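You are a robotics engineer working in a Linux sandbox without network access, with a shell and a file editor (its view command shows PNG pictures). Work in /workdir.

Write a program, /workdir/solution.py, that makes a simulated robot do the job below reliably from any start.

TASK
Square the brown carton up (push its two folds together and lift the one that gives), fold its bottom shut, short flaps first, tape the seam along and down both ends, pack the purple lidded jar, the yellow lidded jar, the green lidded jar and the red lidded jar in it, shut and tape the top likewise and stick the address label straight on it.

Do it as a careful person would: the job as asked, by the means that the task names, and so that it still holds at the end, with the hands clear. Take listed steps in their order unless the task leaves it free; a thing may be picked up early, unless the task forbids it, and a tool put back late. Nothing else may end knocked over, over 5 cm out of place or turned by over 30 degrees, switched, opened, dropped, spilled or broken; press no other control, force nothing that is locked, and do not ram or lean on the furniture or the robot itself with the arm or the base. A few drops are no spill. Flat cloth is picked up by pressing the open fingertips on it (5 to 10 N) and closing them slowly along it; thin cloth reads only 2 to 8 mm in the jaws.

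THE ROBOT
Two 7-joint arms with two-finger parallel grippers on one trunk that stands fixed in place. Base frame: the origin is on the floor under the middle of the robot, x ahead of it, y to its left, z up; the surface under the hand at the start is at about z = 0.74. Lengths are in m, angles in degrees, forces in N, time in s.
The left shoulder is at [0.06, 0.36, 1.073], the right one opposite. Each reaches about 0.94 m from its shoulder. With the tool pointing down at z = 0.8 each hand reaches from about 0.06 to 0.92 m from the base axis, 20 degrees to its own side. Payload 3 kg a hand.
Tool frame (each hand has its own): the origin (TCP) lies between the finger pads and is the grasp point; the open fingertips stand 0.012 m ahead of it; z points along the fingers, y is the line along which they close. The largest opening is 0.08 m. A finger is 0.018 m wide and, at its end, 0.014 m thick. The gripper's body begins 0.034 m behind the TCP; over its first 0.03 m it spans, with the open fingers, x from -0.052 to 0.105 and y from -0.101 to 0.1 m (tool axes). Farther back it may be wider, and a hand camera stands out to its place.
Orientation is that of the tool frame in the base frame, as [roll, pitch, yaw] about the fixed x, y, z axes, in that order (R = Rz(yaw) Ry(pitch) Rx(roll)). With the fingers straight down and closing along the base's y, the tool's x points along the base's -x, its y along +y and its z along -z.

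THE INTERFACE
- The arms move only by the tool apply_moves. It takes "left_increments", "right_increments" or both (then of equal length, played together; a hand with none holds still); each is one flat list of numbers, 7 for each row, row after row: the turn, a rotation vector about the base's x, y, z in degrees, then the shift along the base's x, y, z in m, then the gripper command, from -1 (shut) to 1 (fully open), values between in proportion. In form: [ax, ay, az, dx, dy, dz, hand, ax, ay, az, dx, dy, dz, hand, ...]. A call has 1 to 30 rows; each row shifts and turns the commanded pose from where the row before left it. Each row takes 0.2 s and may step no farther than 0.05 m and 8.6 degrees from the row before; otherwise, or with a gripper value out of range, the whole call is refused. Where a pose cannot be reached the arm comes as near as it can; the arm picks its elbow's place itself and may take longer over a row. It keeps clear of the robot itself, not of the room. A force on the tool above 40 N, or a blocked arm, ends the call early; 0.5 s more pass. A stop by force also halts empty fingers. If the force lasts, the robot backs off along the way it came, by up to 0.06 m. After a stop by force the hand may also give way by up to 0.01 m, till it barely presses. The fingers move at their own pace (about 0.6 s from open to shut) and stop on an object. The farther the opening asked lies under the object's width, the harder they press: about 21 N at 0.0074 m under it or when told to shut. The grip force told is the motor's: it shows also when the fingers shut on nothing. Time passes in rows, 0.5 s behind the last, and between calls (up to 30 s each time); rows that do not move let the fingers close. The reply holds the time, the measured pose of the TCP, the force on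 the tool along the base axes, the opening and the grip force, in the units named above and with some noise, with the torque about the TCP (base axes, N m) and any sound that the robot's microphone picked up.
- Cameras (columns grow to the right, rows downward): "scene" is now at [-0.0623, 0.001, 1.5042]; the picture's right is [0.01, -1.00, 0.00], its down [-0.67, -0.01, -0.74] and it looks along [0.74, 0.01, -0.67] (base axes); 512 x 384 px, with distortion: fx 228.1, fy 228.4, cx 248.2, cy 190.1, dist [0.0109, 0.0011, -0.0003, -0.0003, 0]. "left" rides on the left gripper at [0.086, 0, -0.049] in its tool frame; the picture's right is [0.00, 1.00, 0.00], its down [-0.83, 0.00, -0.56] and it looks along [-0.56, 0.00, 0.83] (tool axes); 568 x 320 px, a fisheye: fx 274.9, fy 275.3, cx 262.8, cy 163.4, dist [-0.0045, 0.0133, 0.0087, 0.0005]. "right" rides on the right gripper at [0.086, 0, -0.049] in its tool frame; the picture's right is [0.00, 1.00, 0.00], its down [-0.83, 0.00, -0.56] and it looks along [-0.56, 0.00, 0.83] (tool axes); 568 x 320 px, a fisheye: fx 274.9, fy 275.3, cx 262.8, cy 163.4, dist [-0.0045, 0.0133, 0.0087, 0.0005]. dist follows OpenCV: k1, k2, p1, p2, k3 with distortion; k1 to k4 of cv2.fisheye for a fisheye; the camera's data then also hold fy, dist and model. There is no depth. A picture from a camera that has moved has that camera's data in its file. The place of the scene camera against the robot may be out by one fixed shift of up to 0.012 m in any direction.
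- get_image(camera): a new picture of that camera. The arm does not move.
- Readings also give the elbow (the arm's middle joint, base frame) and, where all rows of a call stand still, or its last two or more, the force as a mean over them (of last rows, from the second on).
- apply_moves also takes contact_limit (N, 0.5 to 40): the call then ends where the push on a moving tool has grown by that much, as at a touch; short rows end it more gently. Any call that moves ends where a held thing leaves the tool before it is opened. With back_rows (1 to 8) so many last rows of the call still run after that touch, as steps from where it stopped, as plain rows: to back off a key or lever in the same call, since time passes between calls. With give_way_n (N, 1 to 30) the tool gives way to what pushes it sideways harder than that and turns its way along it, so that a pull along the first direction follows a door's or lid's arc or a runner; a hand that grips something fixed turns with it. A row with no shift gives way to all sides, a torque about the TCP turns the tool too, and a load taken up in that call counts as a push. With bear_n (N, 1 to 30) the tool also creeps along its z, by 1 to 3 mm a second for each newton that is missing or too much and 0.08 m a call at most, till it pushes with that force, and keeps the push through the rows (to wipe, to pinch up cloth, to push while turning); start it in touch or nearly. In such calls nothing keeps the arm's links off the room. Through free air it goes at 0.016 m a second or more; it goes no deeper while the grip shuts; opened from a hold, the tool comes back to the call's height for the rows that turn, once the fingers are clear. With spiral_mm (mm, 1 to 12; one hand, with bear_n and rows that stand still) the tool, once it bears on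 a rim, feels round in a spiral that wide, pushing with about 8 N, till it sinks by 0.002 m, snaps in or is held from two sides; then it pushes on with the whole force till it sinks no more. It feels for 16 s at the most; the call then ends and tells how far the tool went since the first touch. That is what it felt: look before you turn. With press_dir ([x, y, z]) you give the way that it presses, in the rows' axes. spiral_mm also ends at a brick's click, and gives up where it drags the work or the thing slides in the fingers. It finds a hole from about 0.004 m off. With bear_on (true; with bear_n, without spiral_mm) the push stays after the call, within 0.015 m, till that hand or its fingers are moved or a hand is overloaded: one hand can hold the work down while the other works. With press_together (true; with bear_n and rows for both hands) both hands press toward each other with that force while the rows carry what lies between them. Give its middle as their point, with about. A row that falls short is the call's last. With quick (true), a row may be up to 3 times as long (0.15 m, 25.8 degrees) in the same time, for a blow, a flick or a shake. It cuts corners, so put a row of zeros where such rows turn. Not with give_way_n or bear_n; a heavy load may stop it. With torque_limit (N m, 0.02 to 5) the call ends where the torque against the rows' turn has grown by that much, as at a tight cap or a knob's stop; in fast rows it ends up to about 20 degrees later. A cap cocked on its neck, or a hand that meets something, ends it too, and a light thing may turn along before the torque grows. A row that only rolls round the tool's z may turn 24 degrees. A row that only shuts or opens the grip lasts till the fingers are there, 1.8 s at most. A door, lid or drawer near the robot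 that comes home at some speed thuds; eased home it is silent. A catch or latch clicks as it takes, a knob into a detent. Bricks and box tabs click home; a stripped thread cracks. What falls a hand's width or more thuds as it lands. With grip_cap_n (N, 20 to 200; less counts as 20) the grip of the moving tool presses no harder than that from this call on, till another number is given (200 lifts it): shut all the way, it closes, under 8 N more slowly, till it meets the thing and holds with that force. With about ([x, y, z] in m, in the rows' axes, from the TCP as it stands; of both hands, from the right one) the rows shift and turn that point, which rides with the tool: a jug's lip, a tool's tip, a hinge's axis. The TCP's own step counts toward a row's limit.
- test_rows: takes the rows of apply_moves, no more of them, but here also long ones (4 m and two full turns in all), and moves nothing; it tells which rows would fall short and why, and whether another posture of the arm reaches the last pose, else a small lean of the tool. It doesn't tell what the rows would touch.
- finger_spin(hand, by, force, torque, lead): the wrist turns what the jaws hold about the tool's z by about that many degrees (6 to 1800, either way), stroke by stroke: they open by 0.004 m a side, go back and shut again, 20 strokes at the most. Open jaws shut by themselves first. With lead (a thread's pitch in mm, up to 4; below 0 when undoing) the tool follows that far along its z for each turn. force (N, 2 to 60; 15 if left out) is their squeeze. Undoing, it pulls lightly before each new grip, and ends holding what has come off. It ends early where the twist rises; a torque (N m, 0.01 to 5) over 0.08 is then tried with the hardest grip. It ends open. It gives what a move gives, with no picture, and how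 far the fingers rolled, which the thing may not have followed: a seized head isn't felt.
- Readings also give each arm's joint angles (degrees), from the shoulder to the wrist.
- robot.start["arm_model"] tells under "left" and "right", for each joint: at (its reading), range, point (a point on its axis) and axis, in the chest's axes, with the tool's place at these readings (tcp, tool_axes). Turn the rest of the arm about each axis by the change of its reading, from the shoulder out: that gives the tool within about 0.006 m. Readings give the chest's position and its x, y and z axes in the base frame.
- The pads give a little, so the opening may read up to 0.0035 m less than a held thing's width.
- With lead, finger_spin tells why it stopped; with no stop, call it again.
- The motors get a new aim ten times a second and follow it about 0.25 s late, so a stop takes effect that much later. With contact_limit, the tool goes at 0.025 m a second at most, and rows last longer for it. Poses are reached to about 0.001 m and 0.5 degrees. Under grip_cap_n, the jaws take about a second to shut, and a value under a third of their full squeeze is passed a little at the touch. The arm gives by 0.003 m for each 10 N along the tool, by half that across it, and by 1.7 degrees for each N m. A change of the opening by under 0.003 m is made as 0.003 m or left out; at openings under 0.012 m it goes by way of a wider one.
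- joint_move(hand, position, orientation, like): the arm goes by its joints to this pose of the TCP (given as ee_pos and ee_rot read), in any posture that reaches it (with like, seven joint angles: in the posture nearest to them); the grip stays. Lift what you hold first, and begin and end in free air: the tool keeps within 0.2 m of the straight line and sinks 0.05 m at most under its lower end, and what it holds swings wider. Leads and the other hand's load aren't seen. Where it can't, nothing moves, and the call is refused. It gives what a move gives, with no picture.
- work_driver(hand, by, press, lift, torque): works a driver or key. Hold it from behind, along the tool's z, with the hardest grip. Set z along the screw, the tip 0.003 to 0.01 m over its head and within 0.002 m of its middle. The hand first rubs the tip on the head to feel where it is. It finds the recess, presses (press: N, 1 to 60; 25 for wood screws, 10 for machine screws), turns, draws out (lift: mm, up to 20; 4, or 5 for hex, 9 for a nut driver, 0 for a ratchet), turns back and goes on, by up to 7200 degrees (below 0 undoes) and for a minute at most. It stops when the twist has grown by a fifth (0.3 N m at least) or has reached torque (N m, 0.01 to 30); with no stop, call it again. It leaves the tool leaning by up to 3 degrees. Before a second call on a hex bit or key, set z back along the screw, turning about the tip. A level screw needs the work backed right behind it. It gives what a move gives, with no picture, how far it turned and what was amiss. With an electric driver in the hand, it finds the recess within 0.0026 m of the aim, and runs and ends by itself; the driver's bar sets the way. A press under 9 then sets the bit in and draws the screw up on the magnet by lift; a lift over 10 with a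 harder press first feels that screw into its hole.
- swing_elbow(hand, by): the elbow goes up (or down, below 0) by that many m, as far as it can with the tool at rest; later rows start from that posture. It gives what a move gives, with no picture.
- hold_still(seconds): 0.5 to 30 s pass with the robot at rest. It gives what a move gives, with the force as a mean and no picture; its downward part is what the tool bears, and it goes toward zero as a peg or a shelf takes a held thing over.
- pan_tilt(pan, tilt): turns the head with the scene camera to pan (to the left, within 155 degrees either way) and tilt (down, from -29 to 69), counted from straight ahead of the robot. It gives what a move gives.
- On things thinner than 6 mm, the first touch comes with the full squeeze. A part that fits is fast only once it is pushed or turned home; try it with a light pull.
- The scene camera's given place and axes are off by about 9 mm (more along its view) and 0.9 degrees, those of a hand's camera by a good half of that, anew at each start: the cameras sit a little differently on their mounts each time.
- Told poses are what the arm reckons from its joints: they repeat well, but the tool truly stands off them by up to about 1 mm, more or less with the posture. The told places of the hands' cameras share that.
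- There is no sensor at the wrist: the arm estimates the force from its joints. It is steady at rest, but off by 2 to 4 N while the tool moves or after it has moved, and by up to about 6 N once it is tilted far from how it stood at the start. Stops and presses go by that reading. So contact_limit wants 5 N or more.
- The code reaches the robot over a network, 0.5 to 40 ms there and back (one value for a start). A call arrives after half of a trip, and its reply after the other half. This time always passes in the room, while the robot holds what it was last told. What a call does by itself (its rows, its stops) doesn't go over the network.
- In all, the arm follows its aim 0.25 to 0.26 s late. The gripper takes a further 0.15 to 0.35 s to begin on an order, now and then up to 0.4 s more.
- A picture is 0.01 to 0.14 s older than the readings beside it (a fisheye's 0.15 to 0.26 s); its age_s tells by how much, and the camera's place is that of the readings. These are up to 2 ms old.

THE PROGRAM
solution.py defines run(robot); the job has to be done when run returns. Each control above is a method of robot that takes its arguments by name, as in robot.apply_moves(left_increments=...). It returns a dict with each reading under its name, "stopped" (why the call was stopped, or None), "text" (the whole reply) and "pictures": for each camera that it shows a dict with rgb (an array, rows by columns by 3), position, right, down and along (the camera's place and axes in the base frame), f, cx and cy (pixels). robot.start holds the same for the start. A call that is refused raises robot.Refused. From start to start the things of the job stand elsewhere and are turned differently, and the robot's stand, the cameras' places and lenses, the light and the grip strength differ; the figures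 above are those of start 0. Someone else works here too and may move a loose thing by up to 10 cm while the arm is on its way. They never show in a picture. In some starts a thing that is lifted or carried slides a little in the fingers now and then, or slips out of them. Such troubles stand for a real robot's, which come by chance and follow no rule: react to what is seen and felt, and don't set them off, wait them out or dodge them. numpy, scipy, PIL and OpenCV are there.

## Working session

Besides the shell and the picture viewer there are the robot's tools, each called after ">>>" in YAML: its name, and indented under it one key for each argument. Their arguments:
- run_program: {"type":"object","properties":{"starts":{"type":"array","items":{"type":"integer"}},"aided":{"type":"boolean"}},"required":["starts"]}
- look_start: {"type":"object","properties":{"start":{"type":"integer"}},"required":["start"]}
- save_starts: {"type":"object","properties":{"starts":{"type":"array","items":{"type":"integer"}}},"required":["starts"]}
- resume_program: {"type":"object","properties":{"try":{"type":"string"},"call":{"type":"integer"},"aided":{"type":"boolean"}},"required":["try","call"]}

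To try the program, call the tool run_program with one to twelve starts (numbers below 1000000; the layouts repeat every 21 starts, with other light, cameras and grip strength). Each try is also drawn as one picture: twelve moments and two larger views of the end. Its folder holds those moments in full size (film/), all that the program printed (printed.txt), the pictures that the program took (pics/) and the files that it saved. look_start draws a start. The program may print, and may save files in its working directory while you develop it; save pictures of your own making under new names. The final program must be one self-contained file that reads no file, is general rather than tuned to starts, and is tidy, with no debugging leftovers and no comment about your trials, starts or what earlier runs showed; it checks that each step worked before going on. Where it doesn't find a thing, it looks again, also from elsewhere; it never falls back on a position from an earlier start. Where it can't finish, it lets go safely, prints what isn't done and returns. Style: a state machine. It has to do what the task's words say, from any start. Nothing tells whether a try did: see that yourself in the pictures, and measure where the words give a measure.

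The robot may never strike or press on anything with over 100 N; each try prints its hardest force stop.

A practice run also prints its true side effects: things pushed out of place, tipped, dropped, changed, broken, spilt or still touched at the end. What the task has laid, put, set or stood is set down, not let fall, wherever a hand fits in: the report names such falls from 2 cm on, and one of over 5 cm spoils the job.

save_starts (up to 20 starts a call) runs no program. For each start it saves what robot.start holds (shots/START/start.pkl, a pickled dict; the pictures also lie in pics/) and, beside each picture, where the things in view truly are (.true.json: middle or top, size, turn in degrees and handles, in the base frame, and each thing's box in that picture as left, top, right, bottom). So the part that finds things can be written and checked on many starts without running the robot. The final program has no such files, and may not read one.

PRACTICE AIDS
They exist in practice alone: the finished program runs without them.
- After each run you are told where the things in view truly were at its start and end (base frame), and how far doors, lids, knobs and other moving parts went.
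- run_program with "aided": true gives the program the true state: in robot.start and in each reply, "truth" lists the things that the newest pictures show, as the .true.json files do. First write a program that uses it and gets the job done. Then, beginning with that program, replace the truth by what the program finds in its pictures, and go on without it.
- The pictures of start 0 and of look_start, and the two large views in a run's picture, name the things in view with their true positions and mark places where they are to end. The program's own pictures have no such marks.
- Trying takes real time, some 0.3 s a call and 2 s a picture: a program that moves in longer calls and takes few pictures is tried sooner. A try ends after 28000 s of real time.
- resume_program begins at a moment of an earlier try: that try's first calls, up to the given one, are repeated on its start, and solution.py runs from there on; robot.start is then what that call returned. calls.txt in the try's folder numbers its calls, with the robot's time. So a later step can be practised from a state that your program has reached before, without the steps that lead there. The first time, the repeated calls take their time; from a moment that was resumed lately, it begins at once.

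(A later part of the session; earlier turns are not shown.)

```bash
cd /workdir; ls; wc -l src/*; nproc
```

```text
exp
pics
runs
shots
solution.py
src
start0
tmp
tools
  266 src/a_base.py
  464 src/b_see.py
  647 src/c_job.py
  261 src/dev.py
 1638 total
Run 057: long replays on start 0 can diverge (random slips). Label pinch at pitch 42 w/ raise 20mm OK (use swing like=(-50,57,58,108,-135,25,10)).
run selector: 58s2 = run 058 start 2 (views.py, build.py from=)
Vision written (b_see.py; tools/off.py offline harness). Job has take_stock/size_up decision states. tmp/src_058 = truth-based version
2
```

```bash
cd /workdir; cat src/a_base.py
```

```text
"""Erects a flat carton, tapes its bottom, packs four jars, tapes its top and labels it."""
import collections
import functools
import itertools
import math

import cv2
import numpy as np
from scipy.optimize import least_squares
from scipy.spatial.transform import Rotation

# ---------------------------------------------------------------- geometry

X, Y, Z = np.eye(3)
HANDS = ("left", "right")
SIDE = {"left": 1, "right": -1}
OPEN, SHUT = 1.0, -1.0

TABLE = 0.74            # height of the table top
TIP = 0.012             # the fingertips stand this far ahead of the TCP
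FINGER_HALF = 0.009     # half the width of a finger
FINGER_THICK = 0.014
WRIST = 0.207           # from the TCP to the wrist
UPRIGHT_REACH = 0.788   # from the shoulder, with the fingers straight down
SHOULDER = {h: np.array([0.06, SIDE[h] * 0.36, 1.073]) for h in HANDS}


def vec(*values):
    return np.array(values, float)


def unit(v):
    return np.asarray(v, float) / np.linalg.norm(v)


def sind(angle):
    return math.sin(math.radians(angle))


def cosd(angle):
    return math.cos(math.radians(angle))


def rot(axis, angle):
    return Rotation.from_rotvec(unit(axis) * math.radians(angle)).as_matrix()


def heading(angle):
    return vec(cosd(angle), sind(angle), 0)


def level(point, z):
    return vec(point[0], point[1], z)


def frame(z, x):
    """Tool orientation with the fingers along z and the camera toward x."""
    z = unit(z)
    x = unit(x - z * np.dot(x, z))
    return np.column_stack([x, np.cross(z, x), z])


def leaning(outward, lean):
    """Fingers down, with the hand leaning to the side that its camera is on."""
    return frame(-Z * cosd(lean) - outward * sind(lean), outward)


def between(a, b, share):
    return (1 - share) * np.asarray(a, float) + share * np.asarray(b, float)


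def of(hand, value):
    """A hand's value out of a pair for left and right, or the one value that both share."""
    return value if np.isscalar(value) else value[HANDS.index(hand)]


def opening(gap):
    """The gripper command for a gap between the fingers."""
    return gap / 0.04 - 1


DOWN = frame(-Z, -X)


class Setback(Exception):
    """A step did not have its effect."""


# ---------------------------------------------------------------- arms


class Arms:
    """Moves the hands through waypoints (position, orientation, grip); None keeps a value."""

    def __init__(self, robot):
        self.robot = robot
        self.reading = dict(robot.start)
        self.aim = {h: self.pose(h) for h in HANDS}
        self.grip = {h: float(np.clip(opening(self.gap(h)), SHUT, OPEN)) for h in HANDS}
        self.sounds = []

    def pose(self, hand):
        turn = Rotation.from_euler("xyz", self.reading[hand + "_ee_rot"], degrees=True)
        return vec(*self.reading[hand + "_ee_pos"]), turn.as_matrix()

    def force(self, hand):
        return vec(*self.reading[hand + "_wrist_force"])

    def torque(self, hand):
        return vec(*self.reading[hand + "_wrist_torque"])

    def gap(self, hand):
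        return self.reading[hand + "_finger_gap"]

    def holds(self, hand, width):
        return self.grip[hand] == SHUT and -0.005 < self.gap(hand) - width < 0.012

    def call(self, control, **arguments):
        try:
            reply = getattr(self.robot, control)(**arguments)
        except self.robot.Refused as refusal:
            raise Setback(str(refusal)) from refusal
        self.reading.update(reply)
        self.sounds += [line for line in reply["text"].splitlines() if line.startswith("heard")]
        return reply

    def heard(self, sound):
        return any(sound in line for line in self.sounds)

    def wait(self, seconds):
        self.call("hold_still", seconds=seconds)

    def go(self, left=None, right=None, step=0.04, turn=7.0, **options):
        """Returns True if the hands got through, False if a contact stopped them."""
        paths = {h: [w] if isinstance(w, tuple) else w for h, w in zip(HANDS, (left, right)) if w}
        rows, ends = self._rows(paths, step, turn)
        count = len(next(iter(rows.values())))
        for first in range(0, count, 30):
            part = {h + "_increments": np.ravel(rows[h][first:first + 30]).tolist() for h in rows}
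            reply = self.call("apply_moves", **part, **options)
            short = [h for h in rows for line in reply["text"].splitlines()
                     if line.startswith(h) and "reach" in line]
            for h in rows:
                self.grip[h] = rows[h][min(first + 30, count) - 1][6]
            if reply["stopped"] or short:
                for h in rows:
                    self.aim[h] = self.pose(h)
                if reply["stopped"] and "contact_limit" in options:
                    return False
                raise Setback(reply["stopped"] or f"the {short[0]} hand fell short of its aim")
        for h in rows:
            self.aim[h] = ends[h][:2]
        return True

    def _rows(self, paths, step, turn):
        rows = {h: [] for h in paths}
        now = {h: (*self.aim[h], self.grip[h]) for h in paths}
        for i in range(max(map(len, paths.values()))):
            legs, count = {}, 1
            for h, path in paths.items():
                given = (path[i] if i < len(path) else ()) + (None,) * 3
                goal = tuple(old if new is None else new for old, new in zip(now[h], given))
                shift = goal[0] - now[h][0]
                spin = Rotation.from_matrix(goal[1] @ now[h][1].T).as_rotvec(degrees=True)
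                count = max(count, math.ceil(np.linalg.norm(shift) / step - 1e-6),
                            math.ceil(np.linalg.norm(spin) / turn - 1e-6))
                legs[h], now[h] = (spin, shift), goal
            for h, (spin, shift) in legs.items():
                rows[h] += [[*(spin / count), *(shift / count), float(now[h][2])]] * count
        return rows, now

    def move(self, hand, path, **options):
        return self.go(**{hand: path}, **options)

    def both(self, path_of, **options):
        return self.go(**{h: path_of(h) for h in HANDS}, **options)

    def shifted(self, hand, by):
        return (self.aim[hand][0] + by,)

    def set_grip(self, hand, grip):
        self.move(hand, [(None, None, grip)] * 4)

    def swing(self, hand, position, orientation, like):
        """Goes by the joints, into the posture nearest to `like`."""
        angles = Rotation.from_matrix(orientation).as_euler("xyz", degrees=True)
        reply = self.call("joint_move", hand=hand, position=position.tolist(),
                          orientation=angles.tolist(), like=list(like))
        self.aim[hand] = self.pose(hand) if reply["stopped"] else (position, orientation)
        if reply["stopped"]:
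            raise Setback(reply["stopped"])


# ---------------------------------------------------------------- the things

CARD = 0.0036           # thickness of the board
HALF_LENGTH = 0.0968    # from the carton's middle to a short flap's hinge
HALF_WIDTH = 0.0718     # from the carton's middle to a long flap's hinge
WALL = 0.101
FLAP = 0.07
FLAPS = ("left", "right", "near", "far")
SPLAYED, FOLDED = -40, 25     # flaps that rest beyond these angles count as bent out or in
LONG_FLAP = {"left": "left", "right": "right"}      # the flaps that each hand works
SHORT_FLAP = {"left": "near", "right": "far"}


class Flat:
    """The carton on its side; the middle of its lowest long wall is at `middle`."""

    def __init__(self, middle, yaw, angle=2.0):
        self.middle, self.yaw, self.angle = level(middle, 0), yaw, angle
        self.turn = rot(Z, yaw)

    def at(self, x, y, z):
        """x runs along the tube from the bottom flaps to the top flaps, y toward the left fold."""
        return self.middle + self.turn @ vec(x, y, z)


class Carton:
    """The standing carton: u runs along its seam, away from the robot, and v to the left of it."""

    def __init__(self, middle, yaw, upright, skew=0.0, flaps=None):
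        self.yaw, self.upright, self.skew = yaw, upright, skew
        self.lid = level(middle, TABLE + WALL + CARD + (0 if upright else 0.0687))
        self.u, self.v = heading(yaw), heading(yaw + 90)
        self.flaps = dict(flaps or {"left": 0.0, "right": 0.0, "near": 0.0, "far": 0.0})

    def at(self, u, v, z):
        """A point measured from the middle of the shut upper face."""
        return self.lid + u * self.u + v * self.v + z * Z

    def contains(self, point):
        return abs((point - self.lid) @ self.u) < HALF_LENGTH and abs((point - self.lid) @ self.v) < HALF_WIDTH

    def hinge(self, flap):
        """The middle of an upper flap's hinge, and the way outward from its wall."""
        outward = {"left": self.v, "right": -self.v, "far": self.u, "near": -self.u}[flap]
        if flap in ("left", "right"):
            return self.lid + HALF_WIDTH * outward - CARD / 2 * Z, outward
        return self.lid + HALF_LENGTH * outward - 1.5 * CARD * Z, outward

    def on_flap(self, flap, angle, radius, face, lean, clear=0.0):
        """Fingertip on the outer (+1) or inner (-1) face of a flap; angles count inward from upright."""
        hinge, outward = self.hinge(flap)
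        along = cosd(angle) * Z - sind(angle) * outward
        normal = cosd(angle) * outward + sind(angle) * Z
        tool = leaning(outward, lean)
        return hinge + radius * along + face * (0.011 + clear) * normal - 0.003 * tool[:, 2], tool

    def at_rim(self, flap, angle, lap, lean):
        """The finger's side against the free edge of a splayed flap, its tip `lap` below that edge."""
        hinge, outward = self.hinge(flap)
        tool = leaning(outward, lean)
        rim = hinge + FLAP * (cosd(angle) * Z - sind(angle) * outward)
        return rim + (FINGER_HALF + 0.0015) * tool[:, 0] + (lap - TIP) * tool[:, 2], tool


GUN_HOLD = vec(-0.048, -0.017, -0.003)      # points of the tape gun, from its middle, as it lies
GUN_ROLL = vec(0.035, 0.011, 0.0)
GUN_ROLLER = vec(0.141, -0.050, 0.0)
ROLLER_RADIUS = 0.0125
HANDLE = 0.022          # the width of the gun's handle
LID_RADIUS, JAR_HEIGHT = 0.025, 0.064
BOARD_TOP, FEEDER_TOP = TABLE + 0.01, TABLE + 0.075
JARS = ("purple", "yellow", "green", "red")
LABEL_LENGTH, LABEL_WIDTH = 0.114, 0.076
```

```bash
cd /workdir; sed -n 1,420p src/b_see.py
```

```text
# ---------------------------------------------------------------- pictures


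WOOD = vec(205, 165, 118)       # pictures are balanced so that the table has this colour
HUES = {"purple": (315, 30), "yellow": (49, 6), "green": (110, 35), "red": (6, 10)}


class View:
    """A hand camera's picture; `mount` is the shift and the turn by which the camera sits off its told place."""

    def __init__(self, picture, mount, gain=(1, 1, 1)):
        self.rgb, self.gain = np.ascontiguousarray(picture["rgb"]), gain
        self.lens = np.array([[picture["f"], 0, picture["cx"]], [0, picture["fy"], picture["cy"]], [0, 0, 1]])
        self.bend = vec(*picture["dist"])
        axes = np.column_stack([picture[axis] for axis in ("right", "down", "along")])
        self.told = vec(*picture["position"]), Rotation.from_matrix(axes).as_matrix()
        self.remount(mount)

    def remount(self, mount):
        position, axes = self.told
        self.eye = position + axes @ mount[:3]
        self.axes = axes @ Rotation.from_rotvec(mount[3:]).as_matrix()

    def px(self, points):
        seen = (points - self.eye) @ self.axes
        aside = np.hypot(seen[..., 0], seen[..., 1]) + 1e-9
        angle = np.arctan2(aside, seen[..., 2])
        scale = angle * np.polyval([*self.bend[::-1], 1], np.minimum(angle, 1.4) ** 2) / aside
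        return seen[..., :2] * scale[..., None] * np.diag(self.lens)[:2] + self.lens[:2, 2]

    def on(self, pixels, z):
        """Where the rays through these pixels meet the level z."""
        plain = cv2.fisheye.undistortPoints(np.reshape(pixels, (-1, 1, 2)).astype(float), self.lens, self.bend)
        rays = np.column_stack([plain[:, 0], np.ones(len(plain))]) @ self.axes.T
        return self.eye + rays * (z - self.eye[2]) / rays[:, 2:]

    def sample(self, image, points, outside=0.0):
        return pick(image, self.px(points), outside)

    def shows(self, points):
        pixels = self.px(points)
        return ((pixels > 4) & (pixels < vec(*self.rgb.shape[1::-1]) - 5)).all(axis=-1)

    def ridges(self):
        """The picture's edges, thinned, as their clearness times the cosine and sine of twice their normal's angle."""
        lab = blurred(cv2.cvtColor(self.rgb.astype(np.float32) / 255, cv2.COLOR_RGB2Lab), 0.8)
        across, down = (cv2.Scharr(lab, -1, *order) / 32 for order in ((1, 0), (0, 1)))
        double = blurred(np.dstack([(across ** 2 - down ** 2).sum(axis=2), 2 * (across * down).sum(axis=2)]), 0.7)
        power, angle = cv2.cartToPolar(double[..., 0], double[..., 1])
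        normal = np.dstack([np.cos(angle / 2), np.sin(angle / 2)])
        pixels = np.dstack(np.meshgrid(*map(np.arange, power.shape[::-1])))
        crest = (power >= pick(power, pixels + normal)) & (power > pick(power, pixels - normal))
        return double * (crest / (power + max(1.5, 4 * np.median(power))))[..., None]

    @functools.lru_cache(8)
    def edges(self, width):
        spread = blurred(self.ridges, width) * (width * math.sqrt(2 * math.pi))
        return spread / np.maximum(1, np.linalg.norm(spread, axis=2, keepdims=True))

    @functools.lru_cache(8)
    def tint(self, colour):
        """How much each pixel is of this colour, from 0 to 1."""
        balanced = blurred(self.rgb * np.float32(self.gain) / 255, 1.0)
        hue, saturation, brightness = cv2.split(cv2.cvtColor(balanced, cv2.COLOR_RGB2HSV))
        if colour == "white":
            return np.clip(3 - saturation / 0.1, 0, 1) * (brightness > 0.5)
        middle, spread = HUES[colour]
        return np.exp(-0.5 * (((hue - middle + 180) % 360 - 180) / spread) ** 2) * np.clip(saturation / 0.12 - 1, 0, 1)

    def project(self, dashes):
        """The middles of short pieces of edge in the picture, and their normals."""
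        ends = self.px(dashes)
        along = ends[..., 1, :] - ends[..., 0, :]
        along /= np.linalg.norm(along, axis=-1, keepdims=True) + 1e-9
        return ends.mean(axis=-2), along[..., ::-1] * (-1, 1)

    def support(self, pixels, normals, width):
        """How clearly the picture has edges with these normals at these pixels, from -1 to 1."""
        found, x, y = pick(self.edges(width), pixels), normals[..., 0], normals[..., 1]
        return found[..., 0] * (x * x - y * y) + found[..., 1] * 2 * x * y


def pick(image, pixels, outside=0.0):
    table = np.reshape(pixels, (-1, pixels.shape[-2], 2)).astype(np.float32)
    values = cv2.remap(image, table, None, cv2.INTER_LINEAR, borderValue=(outside,) * 4)
    return values.reshape(pixels.shape[:-1] + image.shape[2:])


def blurred(image, width):
    return cv2.GaussianBlur(image, (0, 0), width)


def grid(corner, far_corner, pitch, z):
    x, y = (np.arange(a, b, pitch) for a, b in zip(corner, far_corner))
    return np.stack(np.broadcast_arrays(x[:, None], y[None, :], z), axis=-1)


def grain_matches(views, spots, reach):
    """Pairs of pixels that show the same spot of the table's grain, with how sharply each pair is fixed."""
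    half, plans, matches = 14, [], []
    for view in views:
        grey = np.log(view.rgb.astype(np.float32).sum(axis=2) + 10)
        plan = view.sample(grey, spots, np.nan)
        plan[np.linalg.norm(spots - view.eye, axis=2) > 0.55] = np.nan
        plans.append(blurred(plan, 0.8) - cv2.blur(np.nan_to_num(plan), (11, 11)))
    wide, pitch = half + reach, spots[1, 0, 0] - spots[0, 0, 0]
    for a, b in itertools.combinations(range(len(views)), 2):
        for i, j in itertools.product(*(range(wide, size - wide, half) for size in spots.shape[:2])):
            patch = plans[a][i - half:i + half, j - half:j + half]
            around = plans[b][i - wide:i + wide, j - wide:j + wide]
            if np.isnan(patch).any() or np.isnan(around).any():
                continue
            likeness = cv2.matchTemplate(around, patch, cv2.TM_CCOEFF_NORMED)
            m, n = np.unravel_index(likeness[1:-1, 1:-1].argmax(), (2 * reach - 1,) * 2)
            peak = likeness[m:m + 3, n:n + 3].astype(float)
            slope = vec(peak[2, 1] - peak[0, 1], peak[1, 2] - peak[1, 0]) / 2
            mixed = (peak[2, 0] + peak[0, 2] - peak[0, 0] - peak[2, 2]) / 4
            curve = np.array([[2 * peak[1, 1] - peak[0, 1] - peak[2, 1], mixed],
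                              [mixed, 2 * peak[1, 1] - peak[1, 0] - peak[1, 2]]])
            sharpness, ways = np.linalg.eigh(curve)
            if peak[1, 1] < 0.6 or peak[1, 1] < peak.max() or sharpness[0] <= 0:
                continue
            shift = vec(m, n) + 1 - reach + np.linalg.solve(curve + 0.005 * np.eye(2), slope)
            weight = (ways * np.sqrt(np.maximum(sharpness - 0.02, 0))).T
            matches.append((a, b, views[a].px(spots[i, j]), views[b].px(spots[i, j] + pitch * vec(*shift, 0)), weight))
    return [np.array(column) for column in zip(*matches)]


def find_mount(views, spots):
    """The camera's mount that makes its pictures of the table agree."""
    mount = np.zeros(6)
    for reach, tolerances in ((12, (0.002, 0.0008, 0.0003)), (4, (0.0002,))):
        first, second, here, there, weights = grain_matches(views, spots, reach)

        def misfit(trial):
            apart = np.zeros((len(weights), 3))
            for k, view in enumerate(views):
                view.remount(trial)
                for which, pixels, sign in ((first == k, here, 1), (second == k, there, -1)):
                    if which.any():
                        apart[which] += sign * view.on(pixels[which], TABLE)
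            return np.einsum("nij,nj->ni", weights, apart[:, :2]).ravel()

        for tolerance in tolerances:
            mount = least_squares(misfit, mount, loss="cauchy", f_scale=tolerance, x_scale=[1, 1, 1, 3, 3, 3]).x
        errors = np.abs(misfit(mount)).reshape(-1, 2).max(axis=1)
    return mount, errors


# ---------------------------------------------------------------- shapes


def dashed(corners, pitch=0.01):
    """Short pieces of edge along a line through the corners."""
    pieces = []
    for a, b in zip(corners, corners[1:]):
        count = max(1, round(float(np.linalg.norm(b - a)) / pitch + 0.01))
        shares = (np.arange(count)[:, None] + vec(0.4, 0.6)) / count
        pieces.append(a + shares[..., None] * (b - a))
    return np.concatenate(pieces)


def ring(middle, radius, count):
    angles = (np.arange(count)[:, None] + vec(0.4, 0.6)) * 2 * math.pi / count
    return middle + radius * np.stack([np.cos(angles), np.sin(angles), 0 * angles], axis=-1)


def oblong(half_x, half_y, z, pitch=0.01):
    return dashed([vec(i * half_x, j * half_y, z) for i, j in ((1, 1), (-1, 1), (-1, -1), (1, -1), (1, 1))], pitch)


class Shape:
    """A thing's edges; they depend on its x, y and yaw and on further values, each known to within its `leeway`."""
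    leeway = (0.02, 0.02, 10)

    def __init__(self, outline=None, colour=None, spots=None):
        self.outline, self.colour, self.spots = outline, colour, spots

    def dashes(self, values):
        return self.outline @ rot(Z, values[2]).T + level(values, 0)

    def unhidden(self, values, view):
        return np.ones(len(self.outline), bool)

    def visible(self, values, view):
        return view.shows(self.dashes(values)[:, 0]) & self.unhidden(values, view)

    def coloured(self, values, views, shifts=np.zeros((1, 3))):
        """How well the thing's colour shows where it should, from 0 to 1."""
        if self.colour is None:
            return np.ones(len(shifts))
        spots = self.spots @ rot(Z, values[2]).T + level(values, 0) + shifts[:, None]
        return np.max([view.sample(view.tint(self.colour), spots).mean(axis=1) for view in views], axis=0)

    def score(self, values, views):
        dashes = self.dashes(values)
        found = np.concatenate([view.support(*view.project(dashes), 1.2)[self.visible(values, view)] for view in views])
        least = 0.8 * max(self.unhidden(values, view).sum() for view in views)
        return found.sum() / max(len(found), least) * min(1.0, 1.5 * self.coloured(values, views)[0])

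    def search(self, values, views, reach, swing, pitch=0.004, turn=2.0, width=4.0):
        """The best of a lattice of places and headings around `values`."""
        steps = np.arange(-round(reach / pitch), round(reach / pitch) + 1) * pitch
        shifts = vec(*[(x, y, 0) for x in steps for y in steps])
        masks = [np.flatnonzero(self.unhidden(values, view)) for view in views]
        thin = 1 + sum(map(len, masks)) // 250
        best, best_values = -np.inf, None
        for more in np.arange(-round(swing / turn), round(swing / turn) + 1) * turn:
            trial = np.array(values, float)
            trial[2] += more
            dashes = self.dashes(trial)
            total = sum(view.support(*view.project(dashes[mask[::thin]] + shifts[:, None, None]), width).sum(axis=1)
                        for view, mask in zip(views, masks)) * self.coloured(trial, views, shifts)
            if total.max() > best:
                trial[:2] += shifts[total.argmax(), :2]
                best, best_values = total.max(), trial
        return best_values

    def sweep(self, values, views, index, choices):
        """The best of these choices for one of the values, judged by the edges that it moves."""
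        step = np.eye(len(values))[index]
        moved = np.abs(self.dashes(values + step) - self.dashes(values)).max(axis=(1, 2)) > 1e-4

        def merit(trial):
            dashes = self.dashes(trial)
            found = np.concatenate([view.support(*view.project(dashes), 2.5)[moved & self.visible(trial, view)]
                                    for view in views])
            return found.sum() / math.sqrt(len(found) + 10) * self.coloured(trial, views)[0] ** 2

        return max((values + step * (choice - values[index]) for choice in choices), key=merit)

    def settle(self, values, views, windows=(4, 3, 2.2, 1.6, 1.2, 1.0, 1.0)):
        """Draws the shape onto the nearest edges in the pictures."""
        start, leeway = np.array(values, float), vec(*self.leeway)
        values, offsets = start.copy(), np.arange(-10, 10.1, 0.5)
        for window in windows:
            masks = [self.visible(values, view) for view in views]
            nudged = np.array([self.dashes(values + 0.01 * step) for step in [0 * leeway, *np.diag(leeway)]])
            slopes, profiles = [], []
            for view, mask in zip(views, masks):
                if mask.any():
                    pixels, normals = view.project(nudged[:, mask])
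                    slopes.append(((pixels[1:] - pixels[0]) * normals[0]).sum(axis=2).T / 0.01)
                    across = pixels[0, :, None] + offsets[:, None] * normals[0, :, None]
                    profiles.append(np.maximum(0, view.support(across, normals[0, :, None], 0.8)) ** 2)
            if not slopes:
                break
            slopes, profiles, change = np.concatenate(slopes), np.concatenate(profiles), 0 * leeway
            for _ in range(4):
                near = profiles * np.exp(-0.5 * ((offsets - (slopes @ change)[:, None]) / window) ** 2)
                mass = near.sum(axis=1) + 1e-9
                weighed = slopes.T * mass / (mass + 1)
                change = np.linalg.solve(weighed @ slopes + 30 * np.eye(len(leeway)),
                                         weighed @ (near @ offsets / mass) + 30 * (start - values) / leeway)
            values += change * leeway
        return values


class Cardboard(Shape):
    """The carton's twelve plates."""
    LENGTH, WIDTH = 0.19, 0.14

    def tube(self, corner, upper, lower):
        """Middles, axes and half sizes of the plates; x runs along the long walls and z along the tube."""
        side, plates = heading(corner), []
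        walls = ((side * self.WIDTH / 2, Y), (-side * self.WIDTH / 2, -Y),
                 (-X * self.LENGTH / 2, heading(corner + 90)), (X * self.LENGTH / 2, heading(corner - 90)))
        for k, (middle, outward) in enumerate(walls):
            middle, along = middle + outward * CARD / 2, vec(-outward[1], outward[0], 0)
            length, inset = (self.LENGTH, 0.0) if k < 2 else (self.WIDTH, CARD)
            plates.append((middle, (along, Z, outward), (length / 2, WALL / 2, CARD / 2)))
            for end, angle in ((Z, upper[k]), (-Z, lower)):
                way, normal = cosd(angle) * end - sind(angle) * outward, cosd(angle) * outward + sind(angle) * end
                plates.append((middle + (WALL / 2 - inset) * end + FLAP / 2 * way, (along, way, normal),
                               (length / 2 - CARD, FLAP / 2, CARD / 2)))
        return [np.array(part) for part in zip(*plates)]

    def locate(self, start, views, least):
        """Looks near `start` first, and farther off unless the carton is plainly there."""
        found = []
        for lattice in ((0.024, 8), (0.15, 39, 0.006, 3.0, 6.0)):
            values = self.settle(self.search(start, views, *lattice), views)
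            values = self.settle(self.unfold(values, views), views)
            found.append((self.score(values, views), values))
            note("card", values, found[-1][0])
            if found[-1][0] > least and np.linalg.norm((values - start)[:2]) < 0.02 and abs(values[2] - start[2]) < 7:
                break
        score, values = max(found, key=lambda pair: pair[0])
        return values if score > least else None

    def dashes(self, values):
        middles, axes, halves = self.plates(values)
        if self.outline is None:
            self.outline = [np.concatenate([oblong(x, y, z, 0.014), oblong(x, y, -z, 0.014)]) for x, y, z in halves]
        return np.concatenate([own @ turn + middle for own, turn, middle in zip(self.outline, axes, middles)])

    def unhidden(self, values, view):
        points = self.dashes(values).mean(axis=1)
        middles, axes, halves = self.plates(values)
        eye = np.einsum("pij,pj->pi", axes, view.eye - middles)[:, None]
        rays = np.einsum("pij,nj->pni", axes, points - view.eye) + 1e-12
        faces = (np.array([halves, -halves])[:, :, None] * vec(0.99, 0.99, 0.9) - eye) / rays
        enters, leaves = faces.min(axis=0).max(axis=2), faces.max(axis=0).min(axis=2)
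        return ~((enters < leaves) & (enters < 0.998)).any(axis=0)


class FlatShape(Cardboard):
    """Values: x, y, yaw and the angle by which the carton has opened."""
    leeway = (0.02, 0.02, 10, 10)

    def unfold(self, values, views):
        return self.sweep(values, views, 3, range(1, 120, 2))

    def plates(self, values):
        middles, axes, halves = self.tube(values[3], (0, 0, 0, 0), 0)
        turn = np.array([-Y, Z, -X]) @ rot(Z, values[2]).T
        return (middles + heading(values[3]) * self.WIDTH / 2) @ turn + level(values, TABLE + CARD), axes @ turn, halves


class StandingShape(Cardboard):
    """Values: x, y, yaw, skew and the angles of the upper flaps."""

    def __init__(self, upright, flap_leeway=30):
        super().__init__()
        self.upright, self.leeway = upright, (0.02, 0.02, 10, 5) + (flap_leeway,) * 4

    def unfold(self, values, views):
        """The long flaps' angles, and the short ones' unless the long ones hide them."""
        for index in range(4, 8):
            if index < 6 or min(values[4:6]) < FOLDED:
                values = self.sweep(values, views, index, range(-110, 91, 4))
        return values

    def plates(self, values):
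        middles, axes, halves = self.tube(90 + values[3], values[4:], 90 if self.upright else 0)
        turn = rot(Z, values[2]).T
        height = TABLE + WALL / 2 + (CARD / 2 if self.upright else FLAP)
        return middles @ turn + level(values, height), axes @ turn, halves


def lid_shape(colour, top):
    return Shape(ring(top * Z, LID_RADIUS, 24), colour, ring(top * Z, 0.6 * LID_RADIUS, 8)[:, 0])


def label_shape(z):
    return Shape(oblong(LABEL_LENGTH / 2, LABEL_WIDTH / 2, z), "white", oblong(0.048, 0.03, z, 0.03)[:, 0])


def gun_shapes():
    """The roll of tape alone and the whole gun, both about the roll's middle."""
    top = TABLE + 0.055
    roll = np.concatenate([ring(top * Z, 0.054, 32), ring(top * Z, 0.037, 24)])
    hub = ring(top * Z, 0.027, 8)[:, 0]
    handle = oblong(0.061, 0.011, top - 0.013, 0.007) + vec(-0.0915, -0.017, 0) - GUN_ROLL
    roller = ring(level(GUN_ROLLER - GUN_ROLL, top) + 0.0015 * Y, 0.0115, 10)
    grip = oblong(0.02, 0.003, top - 0.01)[:, 0] + vec(-0.06, -0.017, 0) - GUN_ROLL
    return Shape(roll, "red", hub), Shape(np.concatenate([roll, handle, roller]), "red", np.concatenate([hub, grip]))


class Eyes:
    """Finds the things in the hand cameras' pictures; each finder returns None where it sees none."""

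    def __init__(self, arms):
        self.arms = arms
        self.mount = {h: np.zeros(6) for h in HANDS}
        self.gain = {h: np.ones(3) for h in HANDS}
        self.latest = []

    def shoot(self, *hands):
        self.arms.wait(0.5)
        self.latest = [View(self.arms.call("get_image", camera=h)["pictures"][h], self.mount[h], self.gain[h]) for h in hands]
        return self.latest

    def calibrate(self, hand, views):
        """Learns from views of the table how the camera truly sits and what cast its colours have."""
        middle = np.mean([view.eye[1] for view in views])
        spots = grid((0.55, middle - 0.3), (0.95, middle + 0.3), 0.0015, TABLE)
        mount, errors = find_mount(views, spots)
        near = spots[20:110:5, ::5].reshape(-1, 3)
        wood = np.median(np.concatenate([view.sample(view.rgb, near)[view.shows(near)] for view in views]), axis=0)
        self.mount[hand], self.gain[hand] = mount, WOOD / wood * wood.sum() / WOOD.sum()
        return np.sum(errors < 0.0003) > 200

    @staticmethod
    def table_edge(views):
        spots = grid((0.45, -0.5), (0.7, 0.5), 0.001, TABLE)[:, ::10]
        steps = 0
        for view in views:
            lab = view.sample(cv2.cvtColor(view.rgb.astype(np.float32) / 255, cv2.COLOR_RGB2Lab), spots, np.nan)
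            steps += np.nansum(np.minimum(np.linalg.norm(lab[4:] - lab[:-4], axis=2), 20), axis=1)
        return float(spots[2 + np.argmax(steps), 0, 0])

    @staticmethod
    def flat(views, guess):
        shape, start = FlatShape(), vec(*guess.middle[:2], guess.yaw, guess.angle)
        values = shape.locate(start, views, 0.3)
        return None if values is None else Flat(values, values[2], values[3])

    @staticmethod
    def carton(views, guess):
        start = vec(*guess.lid[:2], guess.yaw, guess.skew, *(guess.flaps[flap] for flap in FLAPS))
        values = StandingShape(guess.upright).locate(start, views, 0.3)
        if values is None:
            return None
        if min(values[4:6]) > 66:
            values = StandingShape(guess.upright, 0.01).settle(vec(*values[:4], 90, 90, 90, 90), views)
        return Carton(values, values[2], guess.upright, values[3], dict(zip(FLAPS, values[4:])))

    @staticmethod
    def taped(views, carton, strip, facing):
        """The share of a line on the carton that lies under tape, which is redder than the card beside it."""
        line, leads = np.linspace(*strip, 16), []
        for view in views:
            if (view.eye - line[0]) @ facing > 0.03:
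                redness = np.log((view.rgb[..., 0] + 5.0) / (view.rgb[..., 2] + 5.0)).astype(np.float32)
                rows = view.sample(blurred(redness, 1.5), line + vec(-0.05, -0.008, 0.008, 0.05)[:, None, None] * carton.v)
                leads.append(rows[1:3].min(axis=0) - rows[[0, 3]].mean(axis=0))
```

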